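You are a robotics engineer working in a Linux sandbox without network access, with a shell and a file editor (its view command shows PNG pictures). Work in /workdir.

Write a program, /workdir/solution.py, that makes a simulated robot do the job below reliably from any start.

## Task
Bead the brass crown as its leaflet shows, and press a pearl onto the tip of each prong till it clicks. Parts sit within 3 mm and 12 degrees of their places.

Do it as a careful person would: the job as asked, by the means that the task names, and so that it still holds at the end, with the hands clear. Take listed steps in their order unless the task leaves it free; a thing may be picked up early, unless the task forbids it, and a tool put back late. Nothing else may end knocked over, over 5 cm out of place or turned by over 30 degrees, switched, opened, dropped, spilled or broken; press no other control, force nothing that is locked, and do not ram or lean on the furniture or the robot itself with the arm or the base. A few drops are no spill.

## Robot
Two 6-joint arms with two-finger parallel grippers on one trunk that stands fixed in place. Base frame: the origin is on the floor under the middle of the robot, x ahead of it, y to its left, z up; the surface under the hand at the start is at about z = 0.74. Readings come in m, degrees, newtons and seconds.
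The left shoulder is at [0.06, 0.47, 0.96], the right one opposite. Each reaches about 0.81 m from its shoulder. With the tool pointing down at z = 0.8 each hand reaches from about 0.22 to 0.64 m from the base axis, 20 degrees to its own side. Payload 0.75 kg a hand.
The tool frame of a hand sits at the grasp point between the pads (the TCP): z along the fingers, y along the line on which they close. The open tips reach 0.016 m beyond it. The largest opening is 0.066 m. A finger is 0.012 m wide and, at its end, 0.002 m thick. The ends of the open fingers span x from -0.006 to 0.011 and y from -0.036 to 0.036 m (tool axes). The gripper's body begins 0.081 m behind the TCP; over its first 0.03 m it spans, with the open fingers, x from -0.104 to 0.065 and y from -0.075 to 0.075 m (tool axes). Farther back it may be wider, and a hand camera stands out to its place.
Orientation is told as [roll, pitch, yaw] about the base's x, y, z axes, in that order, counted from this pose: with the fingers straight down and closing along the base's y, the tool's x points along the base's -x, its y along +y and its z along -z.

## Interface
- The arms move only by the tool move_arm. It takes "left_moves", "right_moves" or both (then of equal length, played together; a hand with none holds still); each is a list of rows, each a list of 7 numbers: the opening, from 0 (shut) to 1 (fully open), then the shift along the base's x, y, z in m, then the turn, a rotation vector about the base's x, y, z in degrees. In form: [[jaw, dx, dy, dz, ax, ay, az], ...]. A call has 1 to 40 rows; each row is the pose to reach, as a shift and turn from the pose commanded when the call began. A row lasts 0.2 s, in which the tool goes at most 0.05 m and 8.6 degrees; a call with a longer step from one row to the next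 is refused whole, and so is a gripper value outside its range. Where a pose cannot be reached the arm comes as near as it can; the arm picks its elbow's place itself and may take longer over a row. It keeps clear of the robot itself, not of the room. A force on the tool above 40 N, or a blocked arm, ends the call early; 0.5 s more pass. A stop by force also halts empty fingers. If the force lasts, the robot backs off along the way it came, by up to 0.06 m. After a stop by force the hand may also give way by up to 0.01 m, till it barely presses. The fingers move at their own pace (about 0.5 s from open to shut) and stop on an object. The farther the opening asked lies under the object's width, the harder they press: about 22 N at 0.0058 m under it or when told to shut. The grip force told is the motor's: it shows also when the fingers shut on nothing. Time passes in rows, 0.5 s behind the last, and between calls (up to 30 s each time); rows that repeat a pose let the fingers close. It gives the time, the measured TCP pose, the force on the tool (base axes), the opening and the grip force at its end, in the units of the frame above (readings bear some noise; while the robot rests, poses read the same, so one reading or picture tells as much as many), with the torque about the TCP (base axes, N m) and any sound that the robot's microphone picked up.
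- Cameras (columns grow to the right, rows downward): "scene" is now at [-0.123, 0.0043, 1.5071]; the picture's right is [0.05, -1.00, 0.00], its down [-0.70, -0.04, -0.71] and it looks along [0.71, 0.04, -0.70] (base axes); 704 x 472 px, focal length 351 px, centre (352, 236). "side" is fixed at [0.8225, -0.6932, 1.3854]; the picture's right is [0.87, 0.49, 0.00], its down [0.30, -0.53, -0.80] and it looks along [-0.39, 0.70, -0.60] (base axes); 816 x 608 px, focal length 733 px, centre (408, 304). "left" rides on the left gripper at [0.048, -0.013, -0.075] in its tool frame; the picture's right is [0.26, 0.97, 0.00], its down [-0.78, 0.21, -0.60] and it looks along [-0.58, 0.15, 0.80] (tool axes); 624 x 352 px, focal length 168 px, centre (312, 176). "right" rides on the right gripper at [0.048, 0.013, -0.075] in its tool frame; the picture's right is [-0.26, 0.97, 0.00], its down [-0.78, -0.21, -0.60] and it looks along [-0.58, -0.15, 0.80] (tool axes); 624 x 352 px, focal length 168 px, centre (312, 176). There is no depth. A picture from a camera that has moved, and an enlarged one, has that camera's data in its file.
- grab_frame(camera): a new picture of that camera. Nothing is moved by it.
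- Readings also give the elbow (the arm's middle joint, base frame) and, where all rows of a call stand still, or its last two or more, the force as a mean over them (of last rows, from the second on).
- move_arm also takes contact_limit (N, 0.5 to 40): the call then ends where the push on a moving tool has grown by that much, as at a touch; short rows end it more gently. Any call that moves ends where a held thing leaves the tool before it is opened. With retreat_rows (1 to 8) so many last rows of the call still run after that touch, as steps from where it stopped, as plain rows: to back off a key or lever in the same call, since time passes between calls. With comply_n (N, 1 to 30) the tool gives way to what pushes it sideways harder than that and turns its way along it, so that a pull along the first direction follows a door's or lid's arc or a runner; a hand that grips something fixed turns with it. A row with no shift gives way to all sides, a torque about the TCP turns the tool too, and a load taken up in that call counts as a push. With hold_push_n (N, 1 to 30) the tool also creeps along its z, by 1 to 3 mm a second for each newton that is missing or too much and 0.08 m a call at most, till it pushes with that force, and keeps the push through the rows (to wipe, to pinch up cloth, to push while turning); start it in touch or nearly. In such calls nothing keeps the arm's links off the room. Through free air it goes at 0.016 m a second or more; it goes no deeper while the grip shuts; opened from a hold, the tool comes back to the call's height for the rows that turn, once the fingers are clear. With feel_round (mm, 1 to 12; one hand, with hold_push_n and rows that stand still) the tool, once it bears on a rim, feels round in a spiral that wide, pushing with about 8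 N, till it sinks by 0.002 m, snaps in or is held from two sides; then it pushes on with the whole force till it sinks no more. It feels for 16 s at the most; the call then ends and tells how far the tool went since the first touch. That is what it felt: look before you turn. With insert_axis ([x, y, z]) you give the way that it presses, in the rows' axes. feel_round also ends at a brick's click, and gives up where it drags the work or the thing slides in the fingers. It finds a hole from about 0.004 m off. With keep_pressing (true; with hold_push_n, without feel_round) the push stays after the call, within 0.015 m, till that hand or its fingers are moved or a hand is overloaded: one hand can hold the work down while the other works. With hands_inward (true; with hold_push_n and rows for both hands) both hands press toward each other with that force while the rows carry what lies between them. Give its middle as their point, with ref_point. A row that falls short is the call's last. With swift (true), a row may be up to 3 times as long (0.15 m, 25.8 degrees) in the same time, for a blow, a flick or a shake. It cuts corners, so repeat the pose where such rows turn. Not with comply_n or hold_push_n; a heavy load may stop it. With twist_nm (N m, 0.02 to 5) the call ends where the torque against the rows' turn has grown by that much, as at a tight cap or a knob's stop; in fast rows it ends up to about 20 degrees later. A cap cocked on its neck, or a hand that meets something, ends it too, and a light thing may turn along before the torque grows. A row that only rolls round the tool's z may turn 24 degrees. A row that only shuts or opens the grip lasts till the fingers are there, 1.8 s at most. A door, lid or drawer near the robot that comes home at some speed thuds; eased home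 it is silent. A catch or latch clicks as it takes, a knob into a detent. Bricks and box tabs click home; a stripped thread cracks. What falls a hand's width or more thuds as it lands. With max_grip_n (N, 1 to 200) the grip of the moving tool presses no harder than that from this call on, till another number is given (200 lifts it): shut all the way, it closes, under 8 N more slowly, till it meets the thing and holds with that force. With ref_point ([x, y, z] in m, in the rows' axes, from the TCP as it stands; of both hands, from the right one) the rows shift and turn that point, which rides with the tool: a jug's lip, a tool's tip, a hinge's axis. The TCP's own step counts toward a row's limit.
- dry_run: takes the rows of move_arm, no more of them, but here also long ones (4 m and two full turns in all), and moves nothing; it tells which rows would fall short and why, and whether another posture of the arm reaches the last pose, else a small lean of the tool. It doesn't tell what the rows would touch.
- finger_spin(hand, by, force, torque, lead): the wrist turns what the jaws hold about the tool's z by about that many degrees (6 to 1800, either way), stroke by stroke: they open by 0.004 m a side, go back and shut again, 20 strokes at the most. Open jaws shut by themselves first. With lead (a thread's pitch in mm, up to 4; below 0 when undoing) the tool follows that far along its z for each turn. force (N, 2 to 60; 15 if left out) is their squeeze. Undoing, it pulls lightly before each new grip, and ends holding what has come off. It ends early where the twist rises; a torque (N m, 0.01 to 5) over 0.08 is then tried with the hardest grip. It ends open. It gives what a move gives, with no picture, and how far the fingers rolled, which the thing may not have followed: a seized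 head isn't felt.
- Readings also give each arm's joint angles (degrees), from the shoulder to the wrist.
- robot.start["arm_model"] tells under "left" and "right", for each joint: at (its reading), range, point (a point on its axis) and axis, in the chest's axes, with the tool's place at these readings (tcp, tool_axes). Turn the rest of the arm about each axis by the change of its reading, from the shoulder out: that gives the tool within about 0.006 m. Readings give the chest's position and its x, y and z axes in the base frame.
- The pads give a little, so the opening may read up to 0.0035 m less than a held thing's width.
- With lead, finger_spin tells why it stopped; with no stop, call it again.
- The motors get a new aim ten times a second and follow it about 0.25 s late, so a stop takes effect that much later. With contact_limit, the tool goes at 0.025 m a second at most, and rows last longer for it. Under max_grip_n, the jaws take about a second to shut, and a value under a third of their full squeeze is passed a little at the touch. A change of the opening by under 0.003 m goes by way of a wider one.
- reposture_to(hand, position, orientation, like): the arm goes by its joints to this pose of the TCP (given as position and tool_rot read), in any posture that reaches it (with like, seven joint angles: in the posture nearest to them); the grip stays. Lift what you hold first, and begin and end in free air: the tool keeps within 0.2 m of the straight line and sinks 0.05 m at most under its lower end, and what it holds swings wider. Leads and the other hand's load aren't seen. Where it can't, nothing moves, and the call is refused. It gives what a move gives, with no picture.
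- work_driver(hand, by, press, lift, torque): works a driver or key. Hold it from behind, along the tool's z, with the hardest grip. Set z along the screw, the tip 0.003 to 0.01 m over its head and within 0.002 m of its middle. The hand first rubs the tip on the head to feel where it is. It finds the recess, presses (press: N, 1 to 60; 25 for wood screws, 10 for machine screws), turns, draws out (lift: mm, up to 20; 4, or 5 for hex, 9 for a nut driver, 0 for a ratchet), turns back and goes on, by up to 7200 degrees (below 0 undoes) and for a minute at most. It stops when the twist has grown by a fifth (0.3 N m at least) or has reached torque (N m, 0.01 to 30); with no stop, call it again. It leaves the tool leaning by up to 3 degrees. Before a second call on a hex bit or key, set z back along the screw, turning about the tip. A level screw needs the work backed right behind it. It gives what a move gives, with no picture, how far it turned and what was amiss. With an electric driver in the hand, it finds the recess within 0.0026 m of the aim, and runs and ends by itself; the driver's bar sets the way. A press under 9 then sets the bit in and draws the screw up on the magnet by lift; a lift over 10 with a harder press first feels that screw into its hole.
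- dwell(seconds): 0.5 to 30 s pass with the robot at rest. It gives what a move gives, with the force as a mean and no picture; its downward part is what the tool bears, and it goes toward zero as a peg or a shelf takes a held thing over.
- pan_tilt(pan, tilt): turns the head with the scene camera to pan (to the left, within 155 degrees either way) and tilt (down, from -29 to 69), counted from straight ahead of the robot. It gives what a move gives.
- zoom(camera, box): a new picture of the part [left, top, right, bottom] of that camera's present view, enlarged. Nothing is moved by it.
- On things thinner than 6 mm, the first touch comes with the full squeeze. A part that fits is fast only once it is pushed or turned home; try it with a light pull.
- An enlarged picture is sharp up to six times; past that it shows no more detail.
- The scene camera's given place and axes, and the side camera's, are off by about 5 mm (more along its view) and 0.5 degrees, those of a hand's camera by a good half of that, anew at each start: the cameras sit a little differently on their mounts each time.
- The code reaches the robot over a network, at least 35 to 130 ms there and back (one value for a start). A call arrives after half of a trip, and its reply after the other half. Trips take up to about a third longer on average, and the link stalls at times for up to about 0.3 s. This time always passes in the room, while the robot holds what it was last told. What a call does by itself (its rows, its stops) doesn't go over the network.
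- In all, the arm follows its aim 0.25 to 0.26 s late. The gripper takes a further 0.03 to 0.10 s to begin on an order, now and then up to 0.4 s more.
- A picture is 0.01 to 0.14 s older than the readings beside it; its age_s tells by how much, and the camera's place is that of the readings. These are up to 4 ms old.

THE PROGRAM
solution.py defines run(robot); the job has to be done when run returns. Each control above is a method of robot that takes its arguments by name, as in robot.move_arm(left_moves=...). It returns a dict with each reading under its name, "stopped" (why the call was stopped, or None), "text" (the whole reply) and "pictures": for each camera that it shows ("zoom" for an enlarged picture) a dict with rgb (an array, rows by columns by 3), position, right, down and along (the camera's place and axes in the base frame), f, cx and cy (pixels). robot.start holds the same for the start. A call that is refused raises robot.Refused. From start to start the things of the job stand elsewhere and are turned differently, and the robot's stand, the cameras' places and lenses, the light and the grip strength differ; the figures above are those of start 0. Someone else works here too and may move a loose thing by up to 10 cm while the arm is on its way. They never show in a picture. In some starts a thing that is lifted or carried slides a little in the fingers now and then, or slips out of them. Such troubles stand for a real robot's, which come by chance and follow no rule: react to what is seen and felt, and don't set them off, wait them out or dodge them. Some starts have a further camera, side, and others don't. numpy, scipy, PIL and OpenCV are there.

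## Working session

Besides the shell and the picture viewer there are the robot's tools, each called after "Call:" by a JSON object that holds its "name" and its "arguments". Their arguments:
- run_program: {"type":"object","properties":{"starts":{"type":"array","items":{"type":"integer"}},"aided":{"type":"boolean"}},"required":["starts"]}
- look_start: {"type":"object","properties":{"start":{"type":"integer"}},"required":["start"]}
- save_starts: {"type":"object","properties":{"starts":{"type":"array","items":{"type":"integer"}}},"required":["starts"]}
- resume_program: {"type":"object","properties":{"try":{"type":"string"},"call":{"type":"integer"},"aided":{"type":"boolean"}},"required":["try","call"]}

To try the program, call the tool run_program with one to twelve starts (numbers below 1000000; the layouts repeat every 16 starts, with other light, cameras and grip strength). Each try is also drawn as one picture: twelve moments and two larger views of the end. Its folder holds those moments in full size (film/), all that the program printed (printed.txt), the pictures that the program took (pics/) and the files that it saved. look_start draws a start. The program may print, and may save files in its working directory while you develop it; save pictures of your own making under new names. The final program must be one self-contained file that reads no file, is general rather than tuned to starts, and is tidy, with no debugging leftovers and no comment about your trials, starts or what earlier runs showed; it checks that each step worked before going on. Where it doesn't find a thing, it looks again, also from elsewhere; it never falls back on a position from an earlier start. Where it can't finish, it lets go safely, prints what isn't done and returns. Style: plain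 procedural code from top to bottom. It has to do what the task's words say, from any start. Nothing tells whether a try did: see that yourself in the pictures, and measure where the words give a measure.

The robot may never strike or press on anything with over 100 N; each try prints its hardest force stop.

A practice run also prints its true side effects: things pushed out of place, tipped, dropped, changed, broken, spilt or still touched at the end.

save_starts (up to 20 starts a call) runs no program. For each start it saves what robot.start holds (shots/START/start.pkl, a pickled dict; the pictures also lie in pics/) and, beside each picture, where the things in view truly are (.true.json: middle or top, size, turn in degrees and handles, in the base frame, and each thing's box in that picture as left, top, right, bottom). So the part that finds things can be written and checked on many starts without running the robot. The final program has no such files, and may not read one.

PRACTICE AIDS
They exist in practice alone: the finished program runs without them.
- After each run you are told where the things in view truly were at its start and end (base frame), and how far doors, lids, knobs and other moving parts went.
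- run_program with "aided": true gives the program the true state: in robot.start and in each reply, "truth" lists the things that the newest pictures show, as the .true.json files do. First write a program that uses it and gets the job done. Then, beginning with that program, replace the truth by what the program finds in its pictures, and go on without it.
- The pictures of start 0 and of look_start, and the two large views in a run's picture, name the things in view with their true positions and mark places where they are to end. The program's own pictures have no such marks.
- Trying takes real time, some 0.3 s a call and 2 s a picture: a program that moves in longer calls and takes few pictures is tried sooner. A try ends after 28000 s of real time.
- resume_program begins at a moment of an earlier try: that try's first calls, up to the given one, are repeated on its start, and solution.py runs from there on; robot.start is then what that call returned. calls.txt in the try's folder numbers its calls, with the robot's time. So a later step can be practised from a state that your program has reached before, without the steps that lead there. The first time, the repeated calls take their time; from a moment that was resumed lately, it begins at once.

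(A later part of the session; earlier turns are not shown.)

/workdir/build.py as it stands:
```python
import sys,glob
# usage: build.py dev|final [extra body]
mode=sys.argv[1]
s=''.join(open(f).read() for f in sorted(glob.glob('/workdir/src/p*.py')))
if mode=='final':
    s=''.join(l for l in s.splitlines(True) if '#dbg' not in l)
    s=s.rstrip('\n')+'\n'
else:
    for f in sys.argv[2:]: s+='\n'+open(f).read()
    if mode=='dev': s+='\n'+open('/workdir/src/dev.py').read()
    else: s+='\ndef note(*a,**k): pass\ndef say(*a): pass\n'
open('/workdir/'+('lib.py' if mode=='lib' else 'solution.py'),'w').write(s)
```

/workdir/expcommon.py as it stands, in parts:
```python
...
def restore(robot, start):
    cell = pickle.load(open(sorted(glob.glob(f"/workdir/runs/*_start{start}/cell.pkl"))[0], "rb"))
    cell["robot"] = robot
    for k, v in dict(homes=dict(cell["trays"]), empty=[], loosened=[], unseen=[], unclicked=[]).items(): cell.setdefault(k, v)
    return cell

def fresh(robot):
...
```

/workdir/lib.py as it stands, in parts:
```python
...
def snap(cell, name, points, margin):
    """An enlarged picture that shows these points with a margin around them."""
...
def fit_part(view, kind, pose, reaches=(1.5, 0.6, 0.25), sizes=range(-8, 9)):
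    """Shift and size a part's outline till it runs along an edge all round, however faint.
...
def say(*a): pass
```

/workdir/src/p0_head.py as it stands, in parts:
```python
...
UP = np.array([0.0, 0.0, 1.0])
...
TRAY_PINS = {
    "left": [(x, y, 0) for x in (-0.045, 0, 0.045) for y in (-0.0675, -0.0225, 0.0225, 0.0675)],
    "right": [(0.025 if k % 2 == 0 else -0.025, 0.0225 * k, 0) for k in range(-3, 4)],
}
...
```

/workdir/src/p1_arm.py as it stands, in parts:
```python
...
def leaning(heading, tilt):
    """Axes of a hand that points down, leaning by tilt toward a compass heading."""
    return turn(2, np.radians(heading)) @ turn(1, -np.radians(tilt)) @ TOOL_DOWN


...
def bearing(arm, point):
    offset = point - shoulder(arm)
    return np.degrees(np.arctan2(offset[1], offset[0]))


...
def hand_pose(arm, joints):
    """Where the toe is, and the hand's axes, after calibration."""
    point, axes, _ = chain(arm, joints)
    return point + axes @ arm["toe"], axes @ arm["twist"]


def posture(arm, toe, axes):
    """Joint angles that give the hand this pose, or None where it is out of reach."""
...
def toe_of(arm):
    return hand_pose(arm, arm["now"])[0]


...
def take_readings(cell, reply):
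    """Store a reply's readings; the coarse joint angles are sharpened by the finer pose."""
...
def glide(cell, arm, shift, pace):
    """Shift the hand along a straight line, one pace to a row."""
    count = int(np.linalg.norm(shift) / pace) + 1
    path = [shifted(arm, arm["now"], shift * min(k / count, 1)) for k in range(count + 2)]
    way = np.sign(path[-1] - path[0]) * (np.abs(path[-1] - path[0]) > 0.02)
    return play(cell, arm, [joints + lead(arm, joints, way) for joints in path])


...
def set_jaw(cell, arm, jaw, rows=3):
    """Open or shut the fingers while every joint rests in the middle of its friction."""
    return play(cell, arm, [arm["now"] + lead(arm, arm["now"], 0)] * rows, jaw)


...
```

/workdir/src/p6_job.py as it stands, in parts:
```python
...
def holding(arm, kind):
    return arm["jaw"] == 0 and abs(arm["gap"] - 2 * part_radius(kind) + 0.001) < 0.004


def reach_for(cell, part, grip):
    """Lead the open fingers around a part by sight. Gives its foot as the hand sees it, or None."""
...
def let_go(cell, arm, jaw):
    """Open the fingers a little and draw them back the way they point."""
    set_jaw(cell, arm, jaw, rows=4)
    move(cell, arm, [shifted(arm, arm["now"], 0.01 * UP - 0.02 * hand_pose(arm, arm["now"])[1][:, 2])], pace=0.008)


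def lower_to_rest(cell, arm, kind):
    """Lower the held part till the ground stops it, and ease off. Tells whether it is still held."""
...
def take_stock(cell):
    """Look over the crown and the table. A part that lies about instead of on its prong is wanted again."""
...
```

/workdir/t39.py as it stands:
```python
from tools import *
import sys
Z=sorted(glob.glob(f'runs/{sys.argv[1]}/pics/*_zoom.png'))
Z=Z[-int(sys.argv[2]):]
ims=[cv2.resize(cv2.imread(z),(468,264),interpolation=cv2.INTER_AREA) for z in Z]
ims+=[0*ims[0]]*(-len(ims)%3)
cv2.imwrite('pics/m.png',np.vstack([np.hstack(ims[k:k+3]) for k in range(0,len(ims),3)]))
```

```bash
cd /workdir; cut -c1-170 runs/046_start0/say.txt | grep -v "^left\|^right\|see red\|before"; cat runs/046_start0/printed.txt | tail -5
```

```text
  13 -55 10 200 gap 18.0 1.3/1 3.3/3 5.3/5 t1 [79 68  5] y53
  21 -55 10 200 gap 18.1 1.6/2 2.8/3 4.6/5 t3 [79 69  6] y53
  41 -85 14 200 gap 17.5 0.3/0 1.1/0 2.1/0 3.7/1 6.2/1 9.6/1 12.0/2 13.0/3 13.5/4 t19 [85 70  9] y64
  46 -85 14 200 gap 0.2 4.7/5 t123 [91 32  6] y0
wall 446 cpu 3
```

```bash
cd /workdir; python3 t16.py 046_start0 22 46 red | grep -v "0.388\|0.435\|locate\|travel" | cut -c1-110; python3 t39.py 046_start0 6
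```

```text
22 move left t78.7 rows7 p[579.5 169.9 788.4] F[8.6, -4.0, -7.2] g29.6  
        red [0.58, 0.169, 0.756] tilt 2
23 move left t82.0 rows13 p[581.1 170.2 796. ] F[-19.4, 8.2, 1.3] g32.6  
        red [0.581, 0.17, 0.756] tilt 2
24 zoom left t0.0  
        red [0.581, 0.17, 0.756] tilt 1
   >> see red [-0.2 -0.4 -33.4]
25 move left t84.8 rows9 p[579.1 171.  763.1] F[2.4, -1.1, 4.8] g32.9  
        red [0.581, 0.17, 0.756] tilt 3
26 zoom left t0.0  
        red [0.581, 0.169, 0.756] tilt 4
   >> see red [-0.1 2.2 0.3]
27 move left t86.3 rows3 p[579.6 170.8 763. ] F[2.0, -1.0, 1.2] g33.3  
        red [0.582, 0.169, 0.756] tilt 7
28 move left t87.6 rows3 p[580.8 170.5 762.9] F[16.3, -8.1, 1.6] g33.7  
   >> before grip [-0.7 0.3 0.6]
29 move left t88.4 rows1 p[580.8 170.5 762.9] F[16.9, -8.9, 2.2] g33.3  
        red [0.582, 0.169, 0.756] tilt 5
30 move left t89.8 rows4 p[580.8 170.4 763.2] F[8.2, -4.3, 0.9] g17.5  
        red [0.581, 0.169, 0.756] tilt 5
31 move left t91.5 rows5 p[579.2 172.7 763.5] F[13.9, -7.9, -8.3] g17.7  
        red [0.579, 0.172, 0.756] tilt 6
32 dwel None t94.1  
        red [0.579, 0.172, 0.757] tilt 6
33 dwel None t97.7  
        red [0.58, 0.171, 0.758] tilt 6
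34 dwel None t103.3  
        red [0.58, 0.171, 0.759] tilt 8
35 dwel None t113.9  
        red [0.58, 0.171, 0.761] tilt 9
36 dwel None t134.5  
        red [0.581, 0.171, 0.765] tilt 9
37 dwel None t165.1  
        red [0.582, 0.171, 0.766] tilt 13
38 dwel None t195.7  
        red [0.582, 0.17, 0.766] tilt 17
39 dwel None t226.4  
        red [0.583, 0.169, 0.765] tilt 22
40 move left t227.6 rows3 p[581.7 171.7 775.3] F[13.5, -6.9, -1.1] g29.9  
        red [0.584, 0.17, 0.759] tilt 20
41 zoom left t0.0  
        red [0.585, 0.17, 0.759] tilt 19
   >> -85 14 200 gap 17.5 0.3/0 1.1/0 2.1/0 3.7/1 6.2/1 9.6/1 12.0/2 13.0/3 13.5/4 t19 [85 70  9] y64
42 move left t229.1 rows3 p[584.2 172.5 766.2] F[-2.1, 0.0, 4.9] g29.9  
        red [0.592, 0.132, 0.757] tilt 125
43 move left t230.6 rows4 p[584.4 173.7 765.6] F[-1.5, 1.4, -0.7] g0.2  
        red [0.591, 0.132, 0.756] tilt 123
44 move left t232.2 rows5 p[584.8 174.1 770.3] F[8.3, -3.5, -7.1] g0.2  
45 move left t233.4 rows3 p[584.7 174.6 770.6] F[-4.2, 1.0, 0.3] g30.0  
46 zoom left t0.0  
   >> -85 14 200 gap 0.2 4.7/5 t123 [91 32  6] y0
```

View /workdir/pics/m.png

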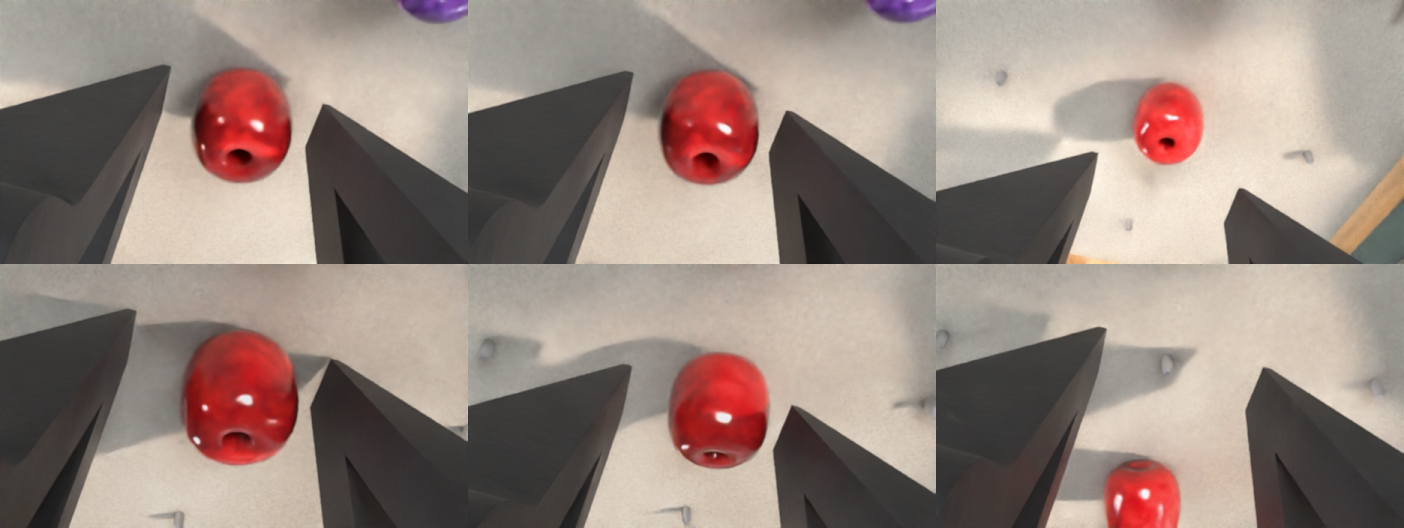

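```bash
cd /workdir; cat > expR.py <<'E'
def run(robot):
    cell = fresh(robot) if START is None else restore(robot, START)
    part = min((p for p in cell["parts"] if p["kind"] == "red"), key=lambda p: -p["foot"][2])
    taxes, middle = cell["trays"]["left"]
    pin = min([middle + taxes @ pin - part["foot"] for pin in TRAY_PINS["left"]], key=np.linalg.norm) * [1, 1, 0]
    arm = cell["arms"]["left"]
    def truth(): return min([t for t in robot.truth if t["name"].startswith("red")], key=lambda t: np.linalg.norm(np.array(t["centre"]) - part["foot"]))
    def red():
        t = truth(); return "t%d %s y%d" % (t["tilt"], (1000 * np.array(t["centre"]) - [500, 100, 750]).round().astype(int), t["yaw"])
    b = bearing(arm, part["foot"]); a = np.degrees(np.arctan2(pin[1], pin[0]))
    say("pin", pin, "dir %d bearing %d" % (a, b))
    for mode in MODES:
        heading = b + np.clip((a + mode - b) % 180 - 90, -62, 62)
        for tilt in range(4, 50, 2):
            offset = 0.0097 * UP + leaning(heading, tilt) @ np.array([GX, 0, GZ])
            if all(posture(arm, part["foot"] + offset + [0.012, -0.006, z], leaning(heading, tilt)) is not None for z in (0, 0.035)): break
        grip = dict(arm=arm, heading=heading, tilt=tilt, foot=part["foot"], jaw=0.5, offset=offset, joints=posture(arm, part["foot"] + offset, leaning(heading, tilt)))
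        foot = reach_for(cell, part, grip)
        if foot is None: return
        set_jaw(cell, arm, 0, rows=4)
        toe, axes = hand_pose(arm, arm["now"]); held = first = axes.T @ (foot - toe) * [1, 0, 1]
        say("mode", mode, "heading %d tilt %d" % (heading, tilt), "gap", arm["gap"], cell["reply"]["left_grip_force"], red())
        glide(cell, arm, 0.006 * UP, 0.003)
        t = 0; out = []; rise = last = None; slipped = False
        for wait in [2, 3, 5, 10] + [20] * 17:
            z = toe_of(arm)[2]
            take_readings(cell, robot.dwell(seconds=wait)); t += wait
            F = cell["reply"]["left_mean force"][2]
            T, A = hand_pose(arm, arm["now"])
            view = snap(cell, "left", T + A @ held + 0.01 * UP, 0.04)
            (_, f), share = fit_part(view, "red", (np.eye(3), T + A @ held), (3, 1, 0.3), sizes=(0,))
            held = A.T @ (f - T); last, rise = rise, T[2] - z
            if wait < 20 and t != 20: rise = None
            say("  %d" % t, "h %.1f" % (1000 * (T[2] - toe[2])), "F %.1f" % F, "slip", held - first, "%.2f" % share, red())
            if np.linalg.norm(held - first) > 0.005 or not holding(arm, "red"): slipped = True; break
            if t > 40 and rise > 0.6 * last + 0.0008: say("JUMP"); break
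        snap(cell, "left", T + A @ held + 0.01 * UP, 0.09)
        if not slipped: return
        lower_to_rest(cell, arm, "red")
        let_go(cell, arm, 0.45)
        take_stock(cell)
        part = min((p for p in cell["parts"] if p["kind"] == "red"), key=lambda p: np.linalg.norm(p["foot"] - part["foot"]))
E
cat > st.py <<'E'
START=None;GX=0.0075;GZ=0.007;MODES=(0,90)
E
python3 build.py dev expcommon.py st.py expR.py
```

```text
(no output)
```

Call:
{"name": "run_program", "arguments": {"starts": [16,32,53,69,42,58], "aided": true}}

```text
start 16: the program ran to its end; ended at 162 s after 73 calls; force stops 0; side effects: none; picture: runs/047_start16/film.png
truly, at the start (base frame, m): blue crown bead middle [0.414, 0.231, 0.747], turned -51.0 degrees; green crown bead middle [0.465, 0.237, 0.747], turned 153.0 degrees; red crown bead middle [0.388, 0.153, 0.749], turned 123.0 degrees; green crown bead middle [0.602, 0.353, 0.747], turned 108.0 degrees; red crown bead middle [0.435, -0.115, 0.749], turned -16.0 degrees; yellow crown bead middle [0.458, 0.307, 0.745], turned -120.0 degrees; red crown bead middle [0.577, 0.165, 0.755], turned 46.0 degrees; green crown bead middle [0.661, 0.337, 0.747], turned 171.0 degrees; blue crown bead middle [0.457, 0.076, 0.747], turned 129.0 degrees; pearl middle [0.61, -0.303, 0.753], turned -147.0 degrees; pearl middle [0.528, -0.3, 0.753], turned 169.0 degrees; pearl middle [0.426, -0.294, 0.747], turned 79.0 degrees; pearl middle [0.654, -0.236, 0.753], turned -150.0 degrees; pearl middle [0.438, -0.249, 0.747], turned -5.0 degrees; pearl middle [0.427, -0.159, 0.747], turned 171.0 degrees; pearl middle [0.416, -0.381, 0.747], turned 136.0 degrees
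truly, at the end (base frame, m): blue crown bead middle [0.414, 0.231, 0.747], turned -51.0 degrees; green crown bead middle [0.465, 0.237, 0.747], turned 153.0 degrees; red crown bead middle [0.388, 0.153, 0.749], turned 123.0 degrees; green crown bead middle [0.602, 0.353, 0.747], turned 108.0 degrees; red crown bead middle [0.435, -0.115, 0.749], turned -16.0 degrees; yellow crown bead middle [0.458, 0.307, 0.745], turned -120.0 degrees; red crown bead middle [0.557, 0.157, 0.756], turned 39.0 degrees; green crown bead middle [0.661, 0.337, 0.747], turned 171.0 degrees; blue crown bead middle [0.457, 0.076, 0.747], turned 129.0 degrees; pearl middle [0.61, -0.303, 0.753], turned -147.0 degrees; pearl middle [0.528, -0.3, 0.753], turned 169.0 degrees; pearl middle [0.426, -0.294, 0.747], turned 79.0 degrees; pearl middle [0.654, -0.236, 0.753], turned -150.0 degrees; pearl middle [0.438, -0.249, 0.747], turned -5.0 degrees; pearl middle [0.427, -0.159, 0.747], turned 171.0 degrees; pearl middle [0.416, -0.381, 0.747], turned 136.0 degrees
wall 453 cpu 38

start 32: the program ran to its end; ended at 184 s after 75 calls; force stops 0; side effects: none; picture: runs/047_start32/film.png
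truly, at the start (base frame, m): blue crown bead middle [0.414, 0.231, 0.747], turned -51.0 degrees; green crown bead middle [0.465, 0.238, 0.747], turned 153.0 degrees; red crown bead middle [0.388, 0.153, 0.749], turned 123.0 degrees; green crown bead middle [0.602, 0.353, 0.747], turned 108.0 degrees; red crown bead middle [0.435, -0.115, 0.749], turned -16.0 degrees; yellow crown bead middle [0.457, 0.307, 0.745], turned -120.0 degrees; red crown bead middle [0.578, 0.165, 0.756], turned 47.0 degrees; green crown bead middle [0.661, 0.337, 0.747], turned 171.0 degrees; blue crown bead middle [0.457, 0.076, 0.747], turned 129.0 degrees; pearl middle [0.61, -0.302, 0.753], turned -147.0 degrees; pearl middle [0.528, -0.299, 0.753], turned 169.0 degrees; pearl middle [0.426, -0.294, 0.747], turned 79.0 degrees; pearl middle [0.654, -0.236, 0.753], turned -150.0 degrees; pearl middle [0.438, -0.249, 0.747], turned -5.0 degrees; pearl middle [0.427, -0.159, 0.747], turned 171.0 degrees; pearl middle [0.416, -0.381, 0.747], turned 136.0 degrees
truly, at the end (base frame, m): blue crown bead middle [0.414, 0.231, 0.747], turned -51.0 degrees; green crown bead middle [0.414, 0.198, 0.747], turned 70.0 degrees; red crown bead middle [0.388, 0.153, 0.749], turned 123.0 degrees; green crown bead middle [0.602, 0.353, 0.747], turned 108.0 degrees; red crown bead middle [0.435, -0.115, 0.749], turned -16.0 degrees; yellow crown bead middle [0.457, 0.307, 0.745], turned -120.0 degrees; red crown bead middle [0.567, 0.158, 0.755], turned 105.0 degrees; green crown bead middle [0.661, 0.337, 0.747], turned 171.0 degrees; blue crown bead middle [0.457, 0.076, 0.747], turned 129.0 degrees; pearl middle [0.61, -0.302, 0.753], turned -147.0 degrees; pearl middle [0.528, -0.299,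 0.753], turned 169.0 degrees; pearl middle [0.426, -0.294, 0.747], turned 79.0 degrees; pearl middle [0.654, -0.236, 0.753], turned -150.0 degrees; pearl middle [0.438, -0.249, 0.747], turned -5.0 degrees; pearl middle [0.427, -0.159, 0.747], turned 171.0 degrees; pearl middle [0.416, -0.381, 0.747], turned 136.0 degrees
wall 489 cpu 37

start 53: the program ran to its end; ended at 491 s after 96 calls; force stops 0; side effects: crown red is still touched; picture: runs/047_start53/film.png
truly, at the start (base frame, m): blue crown bead middle [0.432, 0.099, 0.747], turned 105.0 degrees; green crown bead middle [0.449, -0.008, 0.747], turned 128.0 degrees; red crown bead middle [0.339, 0.136, 0.749], turned -117.0 degrees; green crown bead middle [0.547, 0.389, 0.747], turned 155.0 degrees; red crown bead middle [0.526, 0.256, 0.756], turned 54.0 degrees; yellow crown bead middle [0.446, -0.067, 0.745], turned -53.0 degrees; red crown bead middle [0.599, 0.338, 0.749], turned 74.0 degrees; green crown bead middle [0.439, 0.146, 0.747], turned -96.0 degrees; blue crown bead middle [0.477, 0.357, 0.747], turned -35.0 degrees; pearl middle [0.451, -0.427, 0.747], turned -97.0 degrees; pearl middle [0.525, -0.439, 0.747], turned 62.0 degrees; pearl middle [0.565, -0.431, 0.747], turned 44.0 degrees; pearl middle [0.408, -0.133, 0.747], turned 129.0 degrees; pearl middle [0.349, -0.256, 0.747], turned 147.0 degrees; pearl middle [0.44, -0.186, 0.747], turned -72.0 degrees; pearl middle [0.659, -0.171, 0.747], turned -122.0 degrees
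truly, at the end (base frame, m): blue crown bead middle [0.432, 0.099, 0.747], turned 105.0 degrees; green crown bead middle [0.449, -0.008, 0.747], turned 128.0 degrees; red crown bead middle [0.339, 0.136, 0.749], turned -117.0 degrees; green crown bead middle [0.547, 0.389, 0.747], turned 155.0 degrees; red crown bead middle [0.549, 0.251, 0.768], turned 92.0 degrees; yellow crown bead middle [0.446, -0.067, 0.745], turned -53.0 degrees; red crown bead middle [0.592, 0.346, 0.749], turned 71.0 degrees; green crown bead middle [0.439, 0.146, 0.747], turned -96.0 degrees; blue crown bead middle [0.477, 0.357, 0.747], turned -35.0 degrees; pearl middle [0.451, -0.427, 0.747], turned -97.0 degrees; pearl middle [0.525, -0.439, 0.747], turned 62.0 degrees; pearl middle [0.565, -0.431, 0.747], turned 44.0 degrees; pearl middle [0.408, -0.133, 0.747], turned 129.0 degrees; pearl middle [0.349, -0.256, 0.747], turned 147.0 degrees; pearl middle [0.44, -0.186, 0.747], turned -72.0 degrees; pearl middle [0.659, -0.171, 0.747], turned -122.0 degrees
wall 1030 cpu 30

start 69: the program ran to its end; ended at 434 s after 73 calls; force stops 0; side effects: crown red is still touched; picture: runs/047_start69/film.png
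truly, at the start (base frame, m): blue crown bead middle [0.432, 0.099, 0.747], turned 105.0 degrees; green crown bead middle [0.449, -0.008, 0.747], turned 128.0 degrees; red crown bead middle [0.339, 0.136, 0.749], turned -117.0 degrees; green crown bead middle [0.546, 0.389, 0.747], turned 155.0 degrees; red crown bead middle [0.526, 0.256, 0.756], turned 54.0 degrees; yellow crown bead middle [0.446, -0.067, 0.745], turned -52.0 degrees; red crown bead middle [0.598, 0.338, 0.749], turned 74.0 degrees; green crown bead middle [0.439, 0.146, 0.747], turned -96.0 degrees; blue crown bead middle [0.477, 0.357, 0.747], turned -35.0 degrees; pearl middle [0.451, -0.427, 0.747], turned -97.0 degrees; pearl middle [0.525, -0.439, 0.747], turned 62.0 degrees; pearl middle [0.566, -0.431, 0.747], turned 44.0 degrees; pearl middle [0.408, -0.133, 0.747], turned 129.0 degrees; pearl middle [0.349, -0.256, 0.747], turned 147.0 degrees; pearl middle [0.44, -0.186, 0.747], turned -72.0 degrees; pearl middle [0.659, -0.17, 0.747], turned -122.0 degrees
truly, at the end (base frame, m): blue crown bead middle [0.432, 0.099, 0.747], turned 105.0 degrees; green crown bead middle [0.449, -0.008, 0.747], turned 128.0 degrees; red crown bead middle [0.339, 0.136, 0.749], turned -117.0 degrees; green crown bead middle [0.546, 0.389, 0.747], turned 155.0 degrees; red crown bead middle [0.53, 0.256, 0.77], turned 46.0 degrees; yellow crown bead middle [0.446, -0.067, 0.745], turned -52.0 degrees; red crown bead middle [0.598, 0.338, 0.749], turned 74.0 degrees; green crown bead middle [0.439, 0.146, 0.747], turned -96.0 degrees; blue crown bead middle [0.477, 0.357, 0.747], turned -35.0 degrees; pearl middle [0.451, -0.427, 0.747], turned -97.0 degrees; pearl middle [0.525, -0.439, 0.747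], turned 62.0 degrees; pearl middle [0.566, -0.431, 0.747], turned 44.0 degrees; pearl middle [0.408, -0.133, 0.747], turned 129.0 degrees; pearl middle [0.349, -0.256, 0.747], turned 147.0 degrees; pearl middle [0.44, -0.186, 0.747], turned -72.0 degrees; pearl middle [0.659, -0.17, 0.747], turned -122.0 degrees
wall 899 cpu 19

start 42: the program ran to its end; ended at 436 s after 69 calls; force stops 0; side effects: crown red is still touched; picture: runs/047_start42/film.png
truly, at the start (base frame, m): blue crown bead middle [0.701, 0.291, 0.747], turned 83.0 degrees; green crown bead middle [0.53, 0.299, 0.753], turned 48.0 degrees; red crown bead middle [0.415, 0.012, 0.749], turned -14.0 degrees; green crown bead middle [0.43, 0.387, 0.747], turned 77.0 degrees; red crown bead middle [0.619, 0.272, 0.756], turned -94.0 degrees; yellow crown bead middle [0.568, 0.446, 0.745], turned 104.0 degrees; red crown bead middle [0.635, 0.449, 0.749], turned -78.0 degrees; green crown bead middle [0.41, 0.051, 0.747], turned 117.0 degrees; blue crown bead middle [0.433, 0.263, 0.747], turned -119.0 degrees; pearl middle [0.572, -0.076, 0.747], turned -66.0 degrees; pearl middle [0.352, -0.129, 0.747], turned 24.0 degrees; pearl middle [0.503, -0.376, 0.747], turned -73.0 degrees; pearl middle [0.583, -0.346, 0.747], turned -137.0 degrees; pearl middle [0.614, -0.211, 0.753], turned -114.0 degrees; pearl middle [0.452, -0.285, 0.747], turned -67.0 degrees; pearl middle [0.525, -0.259, 0.753], turned 11.0 degrees
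truly, at the end (base frame, m): blue crown bead middle [0.701, 0.291, 0.747], turned 83.0 degrees; green crown bead middle [0.513, 0.196, 0.753], turned 59.0 degrees; red crown bead middle [0.415, 0.012, 0.749], turned -14.0 degrees; green crown bead middle [0.43, 0.387, 0.747], turned 77.0 degrees; red crown bead middle [0.622, 0.27, 0.774], turned -87.0 degrees; yellow crown bead middle [0.568, 0.446, 0.745], turned 104.0 degrees; red crown bead middle [0.635, 0.449, 0.749], turned -78.0 degrees; green crown bead middle [0.41, 0.051, 0.747], turned 117.0 degrees; blue crown bead middle [0.433, 0.263, 0.747], turned -119.0 degrees; pearl middle [0.572, -0.076, 0.747], turned -66.0 degrees; pearl middle [0.352, -0.129, 0.747], turned 24.0 degrees; pearl middle [0.503, -0.376, 0.747], turned -73.0 degrees; pearl middle [0.583, -0.346, 0.747], turned -137.0 degrees; pearl middle [0.614, -0.211, 0.753], turned -114.0 degrees; pearl middle [0.452, -0.285, 0.747], turned -67.0 degrees; pearl middle [0.525, -0.259, 0.753], turned 11.0 degrees
wall 930 cpu 24

start 58: the program ran to its end; ended at 437 s after 70 calls; force stops 0; side effects: crown red is still touched; picture: runs/047_start58/film.png
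truly, at the start (base frame, m): blue crown bead middle [0.701, 0.291, 0.747], turned 83.0 degrees; green crown bead middle [0.53, 0.299, 0.753], turned 48.0 degrees; red crown bead middle [0.415, 0.012, 0.749], turned -14.0 degrees; green crown bead middle [0.43, 0.387, 0.747], turned 77.0 degrees; red crown bead middle [0.619, 0.272, 0.756], turned -94.0 degrees; yellow crown bead middle [0.568, 0.446, 0.745], turned 104.0 degrees; red crown bead middle [0.635, 0.449, 0.749], turned -78.0 degrees; green crown bead middle [0.41, 0.051, 0.747], turned 117.0 degrees; blue crown bead middle [0.433, 0.263, 0.747], turned -119.0 degrees; pearl middle [0.572, -0.076, 0.747], turned -66.0 degrees; pearl middle [0.352, -0.129, 0.747], turned 24.0 degrees; pearl middle [0.503, -0.376, 0.747], turned -73.0 degrees; pearl middle [0.583, -0.346, 0.747], turned -137.0 degrees; pearl middle [0.614, -0.211, 0.753], turned -114.0 degrees; pearl middle [0.452, -0.285, 0.747], turned -67.0 degrees; pearl middle [0.525, -0.259, 0.753], turned 11.0 degrees
truly, at the end (base frame, m): blue crown bead middle [0.701, 0.291, 0.747], turned 83.0 degrees; green crown bead middle [0.509, 0.211, 0.753], turned 59.0 degrees; red crown bead middle [0.415, 0.012, 0.749], turned -14.0 degrees; green crown bead middle [0.43, 0.387, 0.747], turned 77.0 degrees; red crown bead middle [0.622, 0.272, 0.773], turned -88.0 degrees; yellow crown bead middle [0.568, 0.446, 0.745], turned 104.0 degrees; red crown bead middle [0.635, 0.449, 0.749], turned -78.0 degrees; green crown bead middle [0.41, 0.051, 0.747], turned 117.0 degrees; blue crown bead middle [0.433, 0.263, 0.747], turned -119.0 degrees; pearl middle [0.572, -0.076, 0.747], turned -66.0 degrees; pearl middle [0.352, -0.129, 0.747], turned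 24.0 degrees; pearl middle [0.503, -0.376, 0.747], turned -73.0 degrees; pearl middle [0.583, -0.346, 0.747], turned -137.0 degrees; pearl middle [0.614, -0.211, 0.753], turned -114.0 degrees; pearl middle [0.452, -0.285, 0.747], turned -67.0 degrees; pearl middle [0.525, -0.259, 0.753], turned 11.0 degrees
wall 775 cpu 21
```

```bash
cd /workdir; for r in runs/047_*; do echo "== $r"; cut -c5-100 $r/say.txt | grep -v "^left\|^right\|see red\|before\|survey\|fingers\|ready"; done
```

```text
== runs/047_start16
 pin [-3.3 -3.9 -0.0] dir -130 bearing -30
 mode 0 heading -40 tilt 8 gap 0.0180 32.9000 t2 [76 66  6] y45
   2 h 4.0 F -7.3 slip [3.8 0.9 2.5] 0.26 t1 [75 68  6] y32
   5 h 6.1 F -5.9 slip [6.2 0.1 4.4] 0.54 t1 [74 69  6] y32
 lowered -0.0020
 lowered -0.0030
 lowered -0.0015
 mode 90 heading 31 tilt 12 gap 0.0177 33.1000 t0 [79 68  6] y38
   2 h 0.9 F -8.0 slip [-0.3 0.0 -0.2] 0.53 t1 [76 68  7] y31
   5 h 1.8 F -7.4 slip [0.2 0.1 0.2] 0.50 t2 [76 68  7] y31
   10 h 3.3 F -6.6 slip [1.3 0.1 0.9] 0.54 t1 [75 68  8] y31
   20 h 5.8 F -5.4 slip [3.2 0.0 2.3] 0.55 t2 [75 66  8] y31
   40 h 10.1 F -3.5 slip [1.9 -3.5 2.1] 0.05 t1 [57 57  6] y39
== runs/047_start32
 pin [-0.6 -4.0 -0.0] dir -98 bearing -30
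 mode 0 heading -8 tilt 8 gap 0.0178 23.9000 t0 [78 65  6] y63
   2 h 3.5 F -7.8 slip [3.6 0.0 2.6] 0.49 t0 [74 65  6] y63
   5 h 6.4 F -6.6 slip [5.8 -0.1 4.2] 0.39 t1 [74 65  6] y63
 lowered -0.0033
 lowered -0.0043
 lowered -0.0001
 stopped: stopped in row 2 (left hand): the held thing left the tool; the commanded pose is now 
_position: [0.5824, 0.1659, 0.7624]
_tool_rot: [-0.8, -7.1, -5.3]
_force: [13.7, -8.5, 0.4]
_torque: [0.21, 0.31, 0.04]
_finger_gap: 0.0
_grip_force: 18.7
_joint angles: [31.0, 62.4, 0.0, 44.1, -2.5, 66.7, 26.5]
_elbow: [0.3136, 0.3188, 1.048]
t_positio
 mode 90 heading -92 tilt 4 gap 0.0180 23.8000 t2 [63 76  7] y75
   2 h 2.5 F -8.3 slip [-2.0 0.1 -1.5] 0.51 t3 [61 74  9] y84
   5 h 3.6 F -7.7 slip [-3.2 0.4 -2.4] 0.36 t1 [62 72 10] y97
   10 h 5.2 F -7.0 slip [-3.5 0.4 -2.6] 0.32 t1 [62 71 11] y95
   20 h 7.4 F -5.7 slip [-3.5 0.5 -2.6] 0.31 t2 [63 71 13] y95
   40 h 10.6 F -4.1 slip [-3.4 0.5 -2.6] 0.31 t2 [64 70 16] y96
   60 h 13.2 F -2.4 slip [-1.3 -1.8 -0.6] 0.16 t1 [67 58  5] y105
== runs/047_start42
 pin [-5.6 -4.6 -0.0] dir -140 bearing -19
 mode 0 heading -50 tilt 8 gap 0.0175 33.5000 t3 [119 172   6] y-91
   2 h 3.7 F -8.6 slip [0.0 -0.1 0.0] 0.55 t3 [118 171  10] y-86
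   5 h 4.8 F -8.1 slip [0.0 -0.1 0.0] 0.55 t3 [118 171  11] y-86
   10 h 6.3 F -7.0 slip [0.1 -0.1 0.1] 0.54 t1 [119 171  13] y-86
   20 h 8.7 F -5.7 slip [0.1 -0.1 0.1] 0.55 t1 [119 171  15] y-86
   40 h 12.6 F -4.0 slip [0.1 -0.1 0.1] 0.53 t2 [120 171  19] y-85
   60 h 14.4 F -2.4 slip [0.1 -0.2 0.1] 0.54 t2 [120 170  21] y-85
   80 h 15.6 F -1.7 slip [0.2 -0.2 0.2] 0.53 t2 [121 170  22] y-85
   100 h 16.0 F -1.2 slip [0.2 -0.2 0.2] 0.53 t2 [121 170  22] y-85
   120 h 16.1 F -0.9 slip [0.2 -0.2 0.2] 0.52 t2 [122 171  23] y-86
   140 h 16.3 F -0.7 slip [0.2 -0.2 0.2] 0.53 t2 [122 171  23] y-86
   160 h 16.3 F -0.7 slip [0.2 -0.2 0.2] 0.53 t2 [122 171  23] y-86
   180 h 16.3 F -0.6 slip [0.2 -0.2 0.2] 0.53 t2 [122 171  23] y-87
   200 h 16.3 F -0.5 slip [0.2 -0.2 0.2] 0.52 t2 [122 171  23] y-87
   220 h 16.3 F -0.6 slip [0.3 -0.2 0.2] 0.53 t2 [122 171  23] y-87
   240 h 16.3 F -0.6 slip [0.3 -0.2 0.2] 0.52 t2 [122 171  23] y-87
   260 h 16.7 F -0.6 slip [0.2 -0.2 0.2] 0.51 t2 [122 171  23] y-87
   280 h 17.1 F -0.2 slip [0.2 -0.2 0.2] 0.49 t2 [122 171  24] y-87
   300 h 17.2 F -0.2 slip [0.2 -0.2 0.2] 0.50 t2 [122 170  24] y-87
   320 h 17.4 F -0.1 slip [0.2 -0.2 0.2] 0.50 t2 [122 170  24] y-87
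   340 h 17.4 F -0.1 slip [0.2 -0.2 0.2] 0.49 t2 [122 170  24] y-87
   360 h 17.4 F -0.1 slip [0.2 -0.2 0.2] 0.50 t2 [122 170  24] y-87
== runs/047_start53
 pin [0.5 3.5 -0.0] dir 81 bearing -24
 mode 0 heading -8 tilt 4 gap 0.0176 28.2000 t1 [ 27 156   6] y60
   2 h 1.5 F -8.3 slip [-1.0 -0.2 -0.7] 0.49 t1 [ 26 155   7] y65
   5 h 2.9 F -7.9 slip [-0.8 -0.1 -0.6] 0.41 t1 [ 27 155   8] y66
   10 h 4.7 F -7.2 slip [-1.6 0.1 -1.2] 0.31 t1 [ 31 155   8] y71
   20 h 7.0 F -5.3 slip [-3.3 -2.9 -1.8] 0.18 t2 [ 44 153   6] y81
 mode 90 heading -86 tilt 4 gap 0.0175 27.6000 t2 [ 44 153   6] y92
   2 h 1.9 F -9.1 slip [0.1 0.1 0.1] 0.46 t2 [ 43 155   8] y93
   5 h 3.4 F -8.3 slip [0.2 0.0 0.1] 0.45 t1 [ 44 155   9] y93
   10 h 5.3 F -7.3 slip [0.2 -0.0 0.2] 0.46 t1 [ 44 154  11] y93
   20 h 8.0 F -6.1 slip [0.3 0.1 0.2] 0.45 t3 [ 45 153  13] y93
   40 h 10.7 F -4.3 slip [0.5 -0.1 0.4] 0.40 t7 [ 47 153  16] y93
   60 h 12.5 F -2.8 slip [0.5 -0.3 0.4] 0.37 t9 [ 47 152  17] y92
   80 h 13.3 F -2.1 slip [0.4 -0.4 0.4] 0.35 t10 [ 48 152  17] y92
   100 h 13.9 F -1.6 slip [0.4 -0.4 0.3] 0.35 t10 [ 48 152  18] y91
   120 h 14.4 F -1.2 slip [0.4 -0.4 0.4] 0.35 t10 [ 48 152  18] y91
   140 h 14.5 F -0.9 slip [0.4 -0.4 0.4] 0.35 t10 [ 48 151  19] y91
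   160 h 14.7 F -0.8 slip [0.4 -0.4 0.4] 0.34 t10 [ 48 151  19] y91
   180 h 14.8 F -0.7 slip [0.5 -0.4 0.4] 0.34 t10 [ 48 151  19] y91
   200 h 15.1 F -0.8 slip [0.8 -0.6 0.7] 0.34 t7 [ 48 150  18] y91
   220 h 15.2 F -0.7 slip [0.8 -0.6 0.7] 0.32 t7 [ 48 150  18] y91
   240 h 15.2 F -0.6 slip [1.0 -0.6 0.8] 0.31 t7 [ 48 150  18] y91
   260 h 14.8 F -0.8 slip [1.1 -0.6 0.9] 0.31 t8 [ 48 151  17] y91
   280 h 15.3 F -0.4 slip [1.2 -0.6 1.0] 0.34 t8 [ 48 151  18] y91
   300 h 15.4 F -0.3 slip [1.1 -0.6 0.9] 0.33 t8 [ 48 151  18] y91
   320 h 15.4 F -0.2 slip [1.1 -0.6 0.9] 0.33 t8 [ 48 151  18] y91
   340 h 15.5 F -0.2 slip [1.1 -0.6 0.9] 0.33 t8 [ 49 151  18] y92
   360 h 15.5 F -0.1 slip [1.1 -0.6 0.9] 0.33 t8 [ 49 151  18] y92
== runs/047_start58
 pin [-6.8 -5.2 -0.0] dir -142 bearing -19
 mode 0 heading -52 tilt 8 gap 0.0174 26.9000 t3 [120 172   6] y-92
   2 h 1.9 F -7.7 slip [0.1 -0.2 0.1] 0.53 t4 [118 172   8] y-85
   5 h 2.8 F -7.6 slip [0.2 -0.2 0.2] 0.52 t3 [118 172   9] y-86
   10 h 4.2 F -6.8 slip [0.3 -0.2 0.2] 0.51 t4 [118 172  11] y-86
   20 h 6.8 F -5.7 slip [0.3 -0.2 0.3] 0.52 t3 [119 172  13] y-86
   40 h 10.1 F -4.4 slip [0.3 -0.3 0.3] 0.52 t4 [120 171  16] y-85
   60 h 12.5 F -3.2 slip [0.8 -0.3 0.6] 0.52 t3 [120 172  19] y-86
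   80 h 13.6 F -2.2 slip [0.9 -0.3 0.7] 0.50 t3 [121 172  19] y-87
   100 h 14.2 F -1.7 slip [1.0 -0.3 0.7] 0.49 t3 [121 172  20] y-88
   120 h 14.6 F -1.4 slip [1.0 -0.3 0.8] 0.50 t3 [121 172  20] y-88
   140 h 15.5 F -0.8 slip [0.9 -0.3 0.7] 0.50 t3 [121 172  22] y-88
   160 h 15.9 F -0.4 slip [1.0 -0.3 0.7] 0.51 t3 [122 172  22] y-88
   180 h 16.3 F -0.3 slip [1.0 -0.3 0.8] 0.49 t3 [122 172  22] y-88
   200 h 16.4 F -0.2 slip [0.9 -0.3 0.7] 0.48 t3 [122 172  22] y-88
   220 h 16.5 F -0.2 slip [1.0 -0.3 0.8] 0.48 t3 [122 172  23] y-88
   240 h 16.5 F -0.1 slip [1.0 -0.3 0.7] 0.50 t3 [122 172  23] y-88
   260 h 16.6 F -0.1 slip [1.0 -0.3 0.8] 0.49 t3 [122 172  23] y-88
   280 h 16.6 F -0.2 slip [0.9 -0.3 0.7] 0.50 t3 [122 172  23] y-88
   300 h 16.6 F -0.0 slip [1.0 -0.3 0.8] 0.49 t3 [122 172  23] y-88
   320 h 16.6 F -0.1 slip [1.0 -0.3 0.7] 0.49 t3 [122 172  23] y-88
   340 h 16.6 F -0.1 slip [1.0 -0.3 0.8] 0.49 t3 [122 172  23] y-88
   360 h 16.6 F -0.1 slip [1.0 -0.3 0.8] 0.49 t3 [122 172  23] y-88
== runs/047_start69
 pin [1.9 3.7 -0.0] dir 62 bearing -24
 mode 0 heading -27 tilt 4 gap 0.0177 32.8000 t0 [ 27 157   6] y53
   2 h 2.2 F -7.8 slip [0.3 0.1 0.2] 0.60 t0 [ 26 159   8] y53
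   5 h 3.6 F -7.8 slip [0.5 0.1 0.3] 0.60 t2 [ 26 159  10] y49
   10 h 5.1 F -6.7 slip [0.5 0.1 0.3] 0.60 t1 [ 27 158  11] y49
   20 h 7.3 F -5.6 slip [0.5 0.1 0.3] 0.56 t2 [ 28 157  14] y49
   40 h 10.2 F -3.9 slip [0.5 0.1 0.3] 0.55 t3 [ 29 157  16] y48
   60 h 11.1 F -2.5 slip [0.5 0.1 0.3] 0.57 t3 [ 29 157  17] y48
   80 h 11.9 F -1.9 slip [0.5 0.1 0.4] 0.56 t4 [ 30 157  18] y48
   100 h 12.3 F -1.4 slip [0.6 0.1 0.4] 0.57 t4 [ 30 156  19] y48
   120 h 12.4 F -1.3 slip [0.6 0.1 0.4] 0.58 t3 [ 30 156  19] y47
   140 h 12.6 F -1.1 slip [0.6 0.1 0.4] 0.57 t3 [ 30 156  19] y47
   160 h 12.6 F -1.1 slip [0.5 0.1 0.4] 0.57 t3 [ 30 156  19] y47
   180 h 13.1 F -0.9 slip [0.6 0.2 0.4] 0.58 t3 [ 30 156  19] y47
   200 h 13.5 F -0.5 slip [0.5 0.2 0.4] 0.56 t3 [ 30 156  20] y47
   220 h 13.7 F -0.3 slip [0.5 0.1 0.4] 0.56 t3 [ 30 156  20] y47
   240 h 13.8 F -0.2 slip [0.6 0.2 0.4] 0.56 t3 [ 30 156  20] y47
   260 h 13.9 F -0.1 slip [0.6 0.2 0.4] 0.58 t3 [ 30 156  20] y47
   280 h 13.9 F -0.1 slip [0.5 0.2 0.4] 0.58 t3 [ 30 156  20] y47
   300 h 13.9 F -0.1 slip [0.5 0.2 0.4] 0.56 t3 [ 30 156  20] y47
   320 h 13.9 F -0.1 slip [0.5 0.2 0.4] 0.57 t3 [ 30 156  20] y46
   340 h 13.9 F -0.1 slip [0.5 0.2 0.4] 0.58 t3 [ 30 156  20] y46
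   360 h 13.9 F -0.1 slip [0.5 0.2 0.4] 0.57 t3 [ 30 156  20] y46
```

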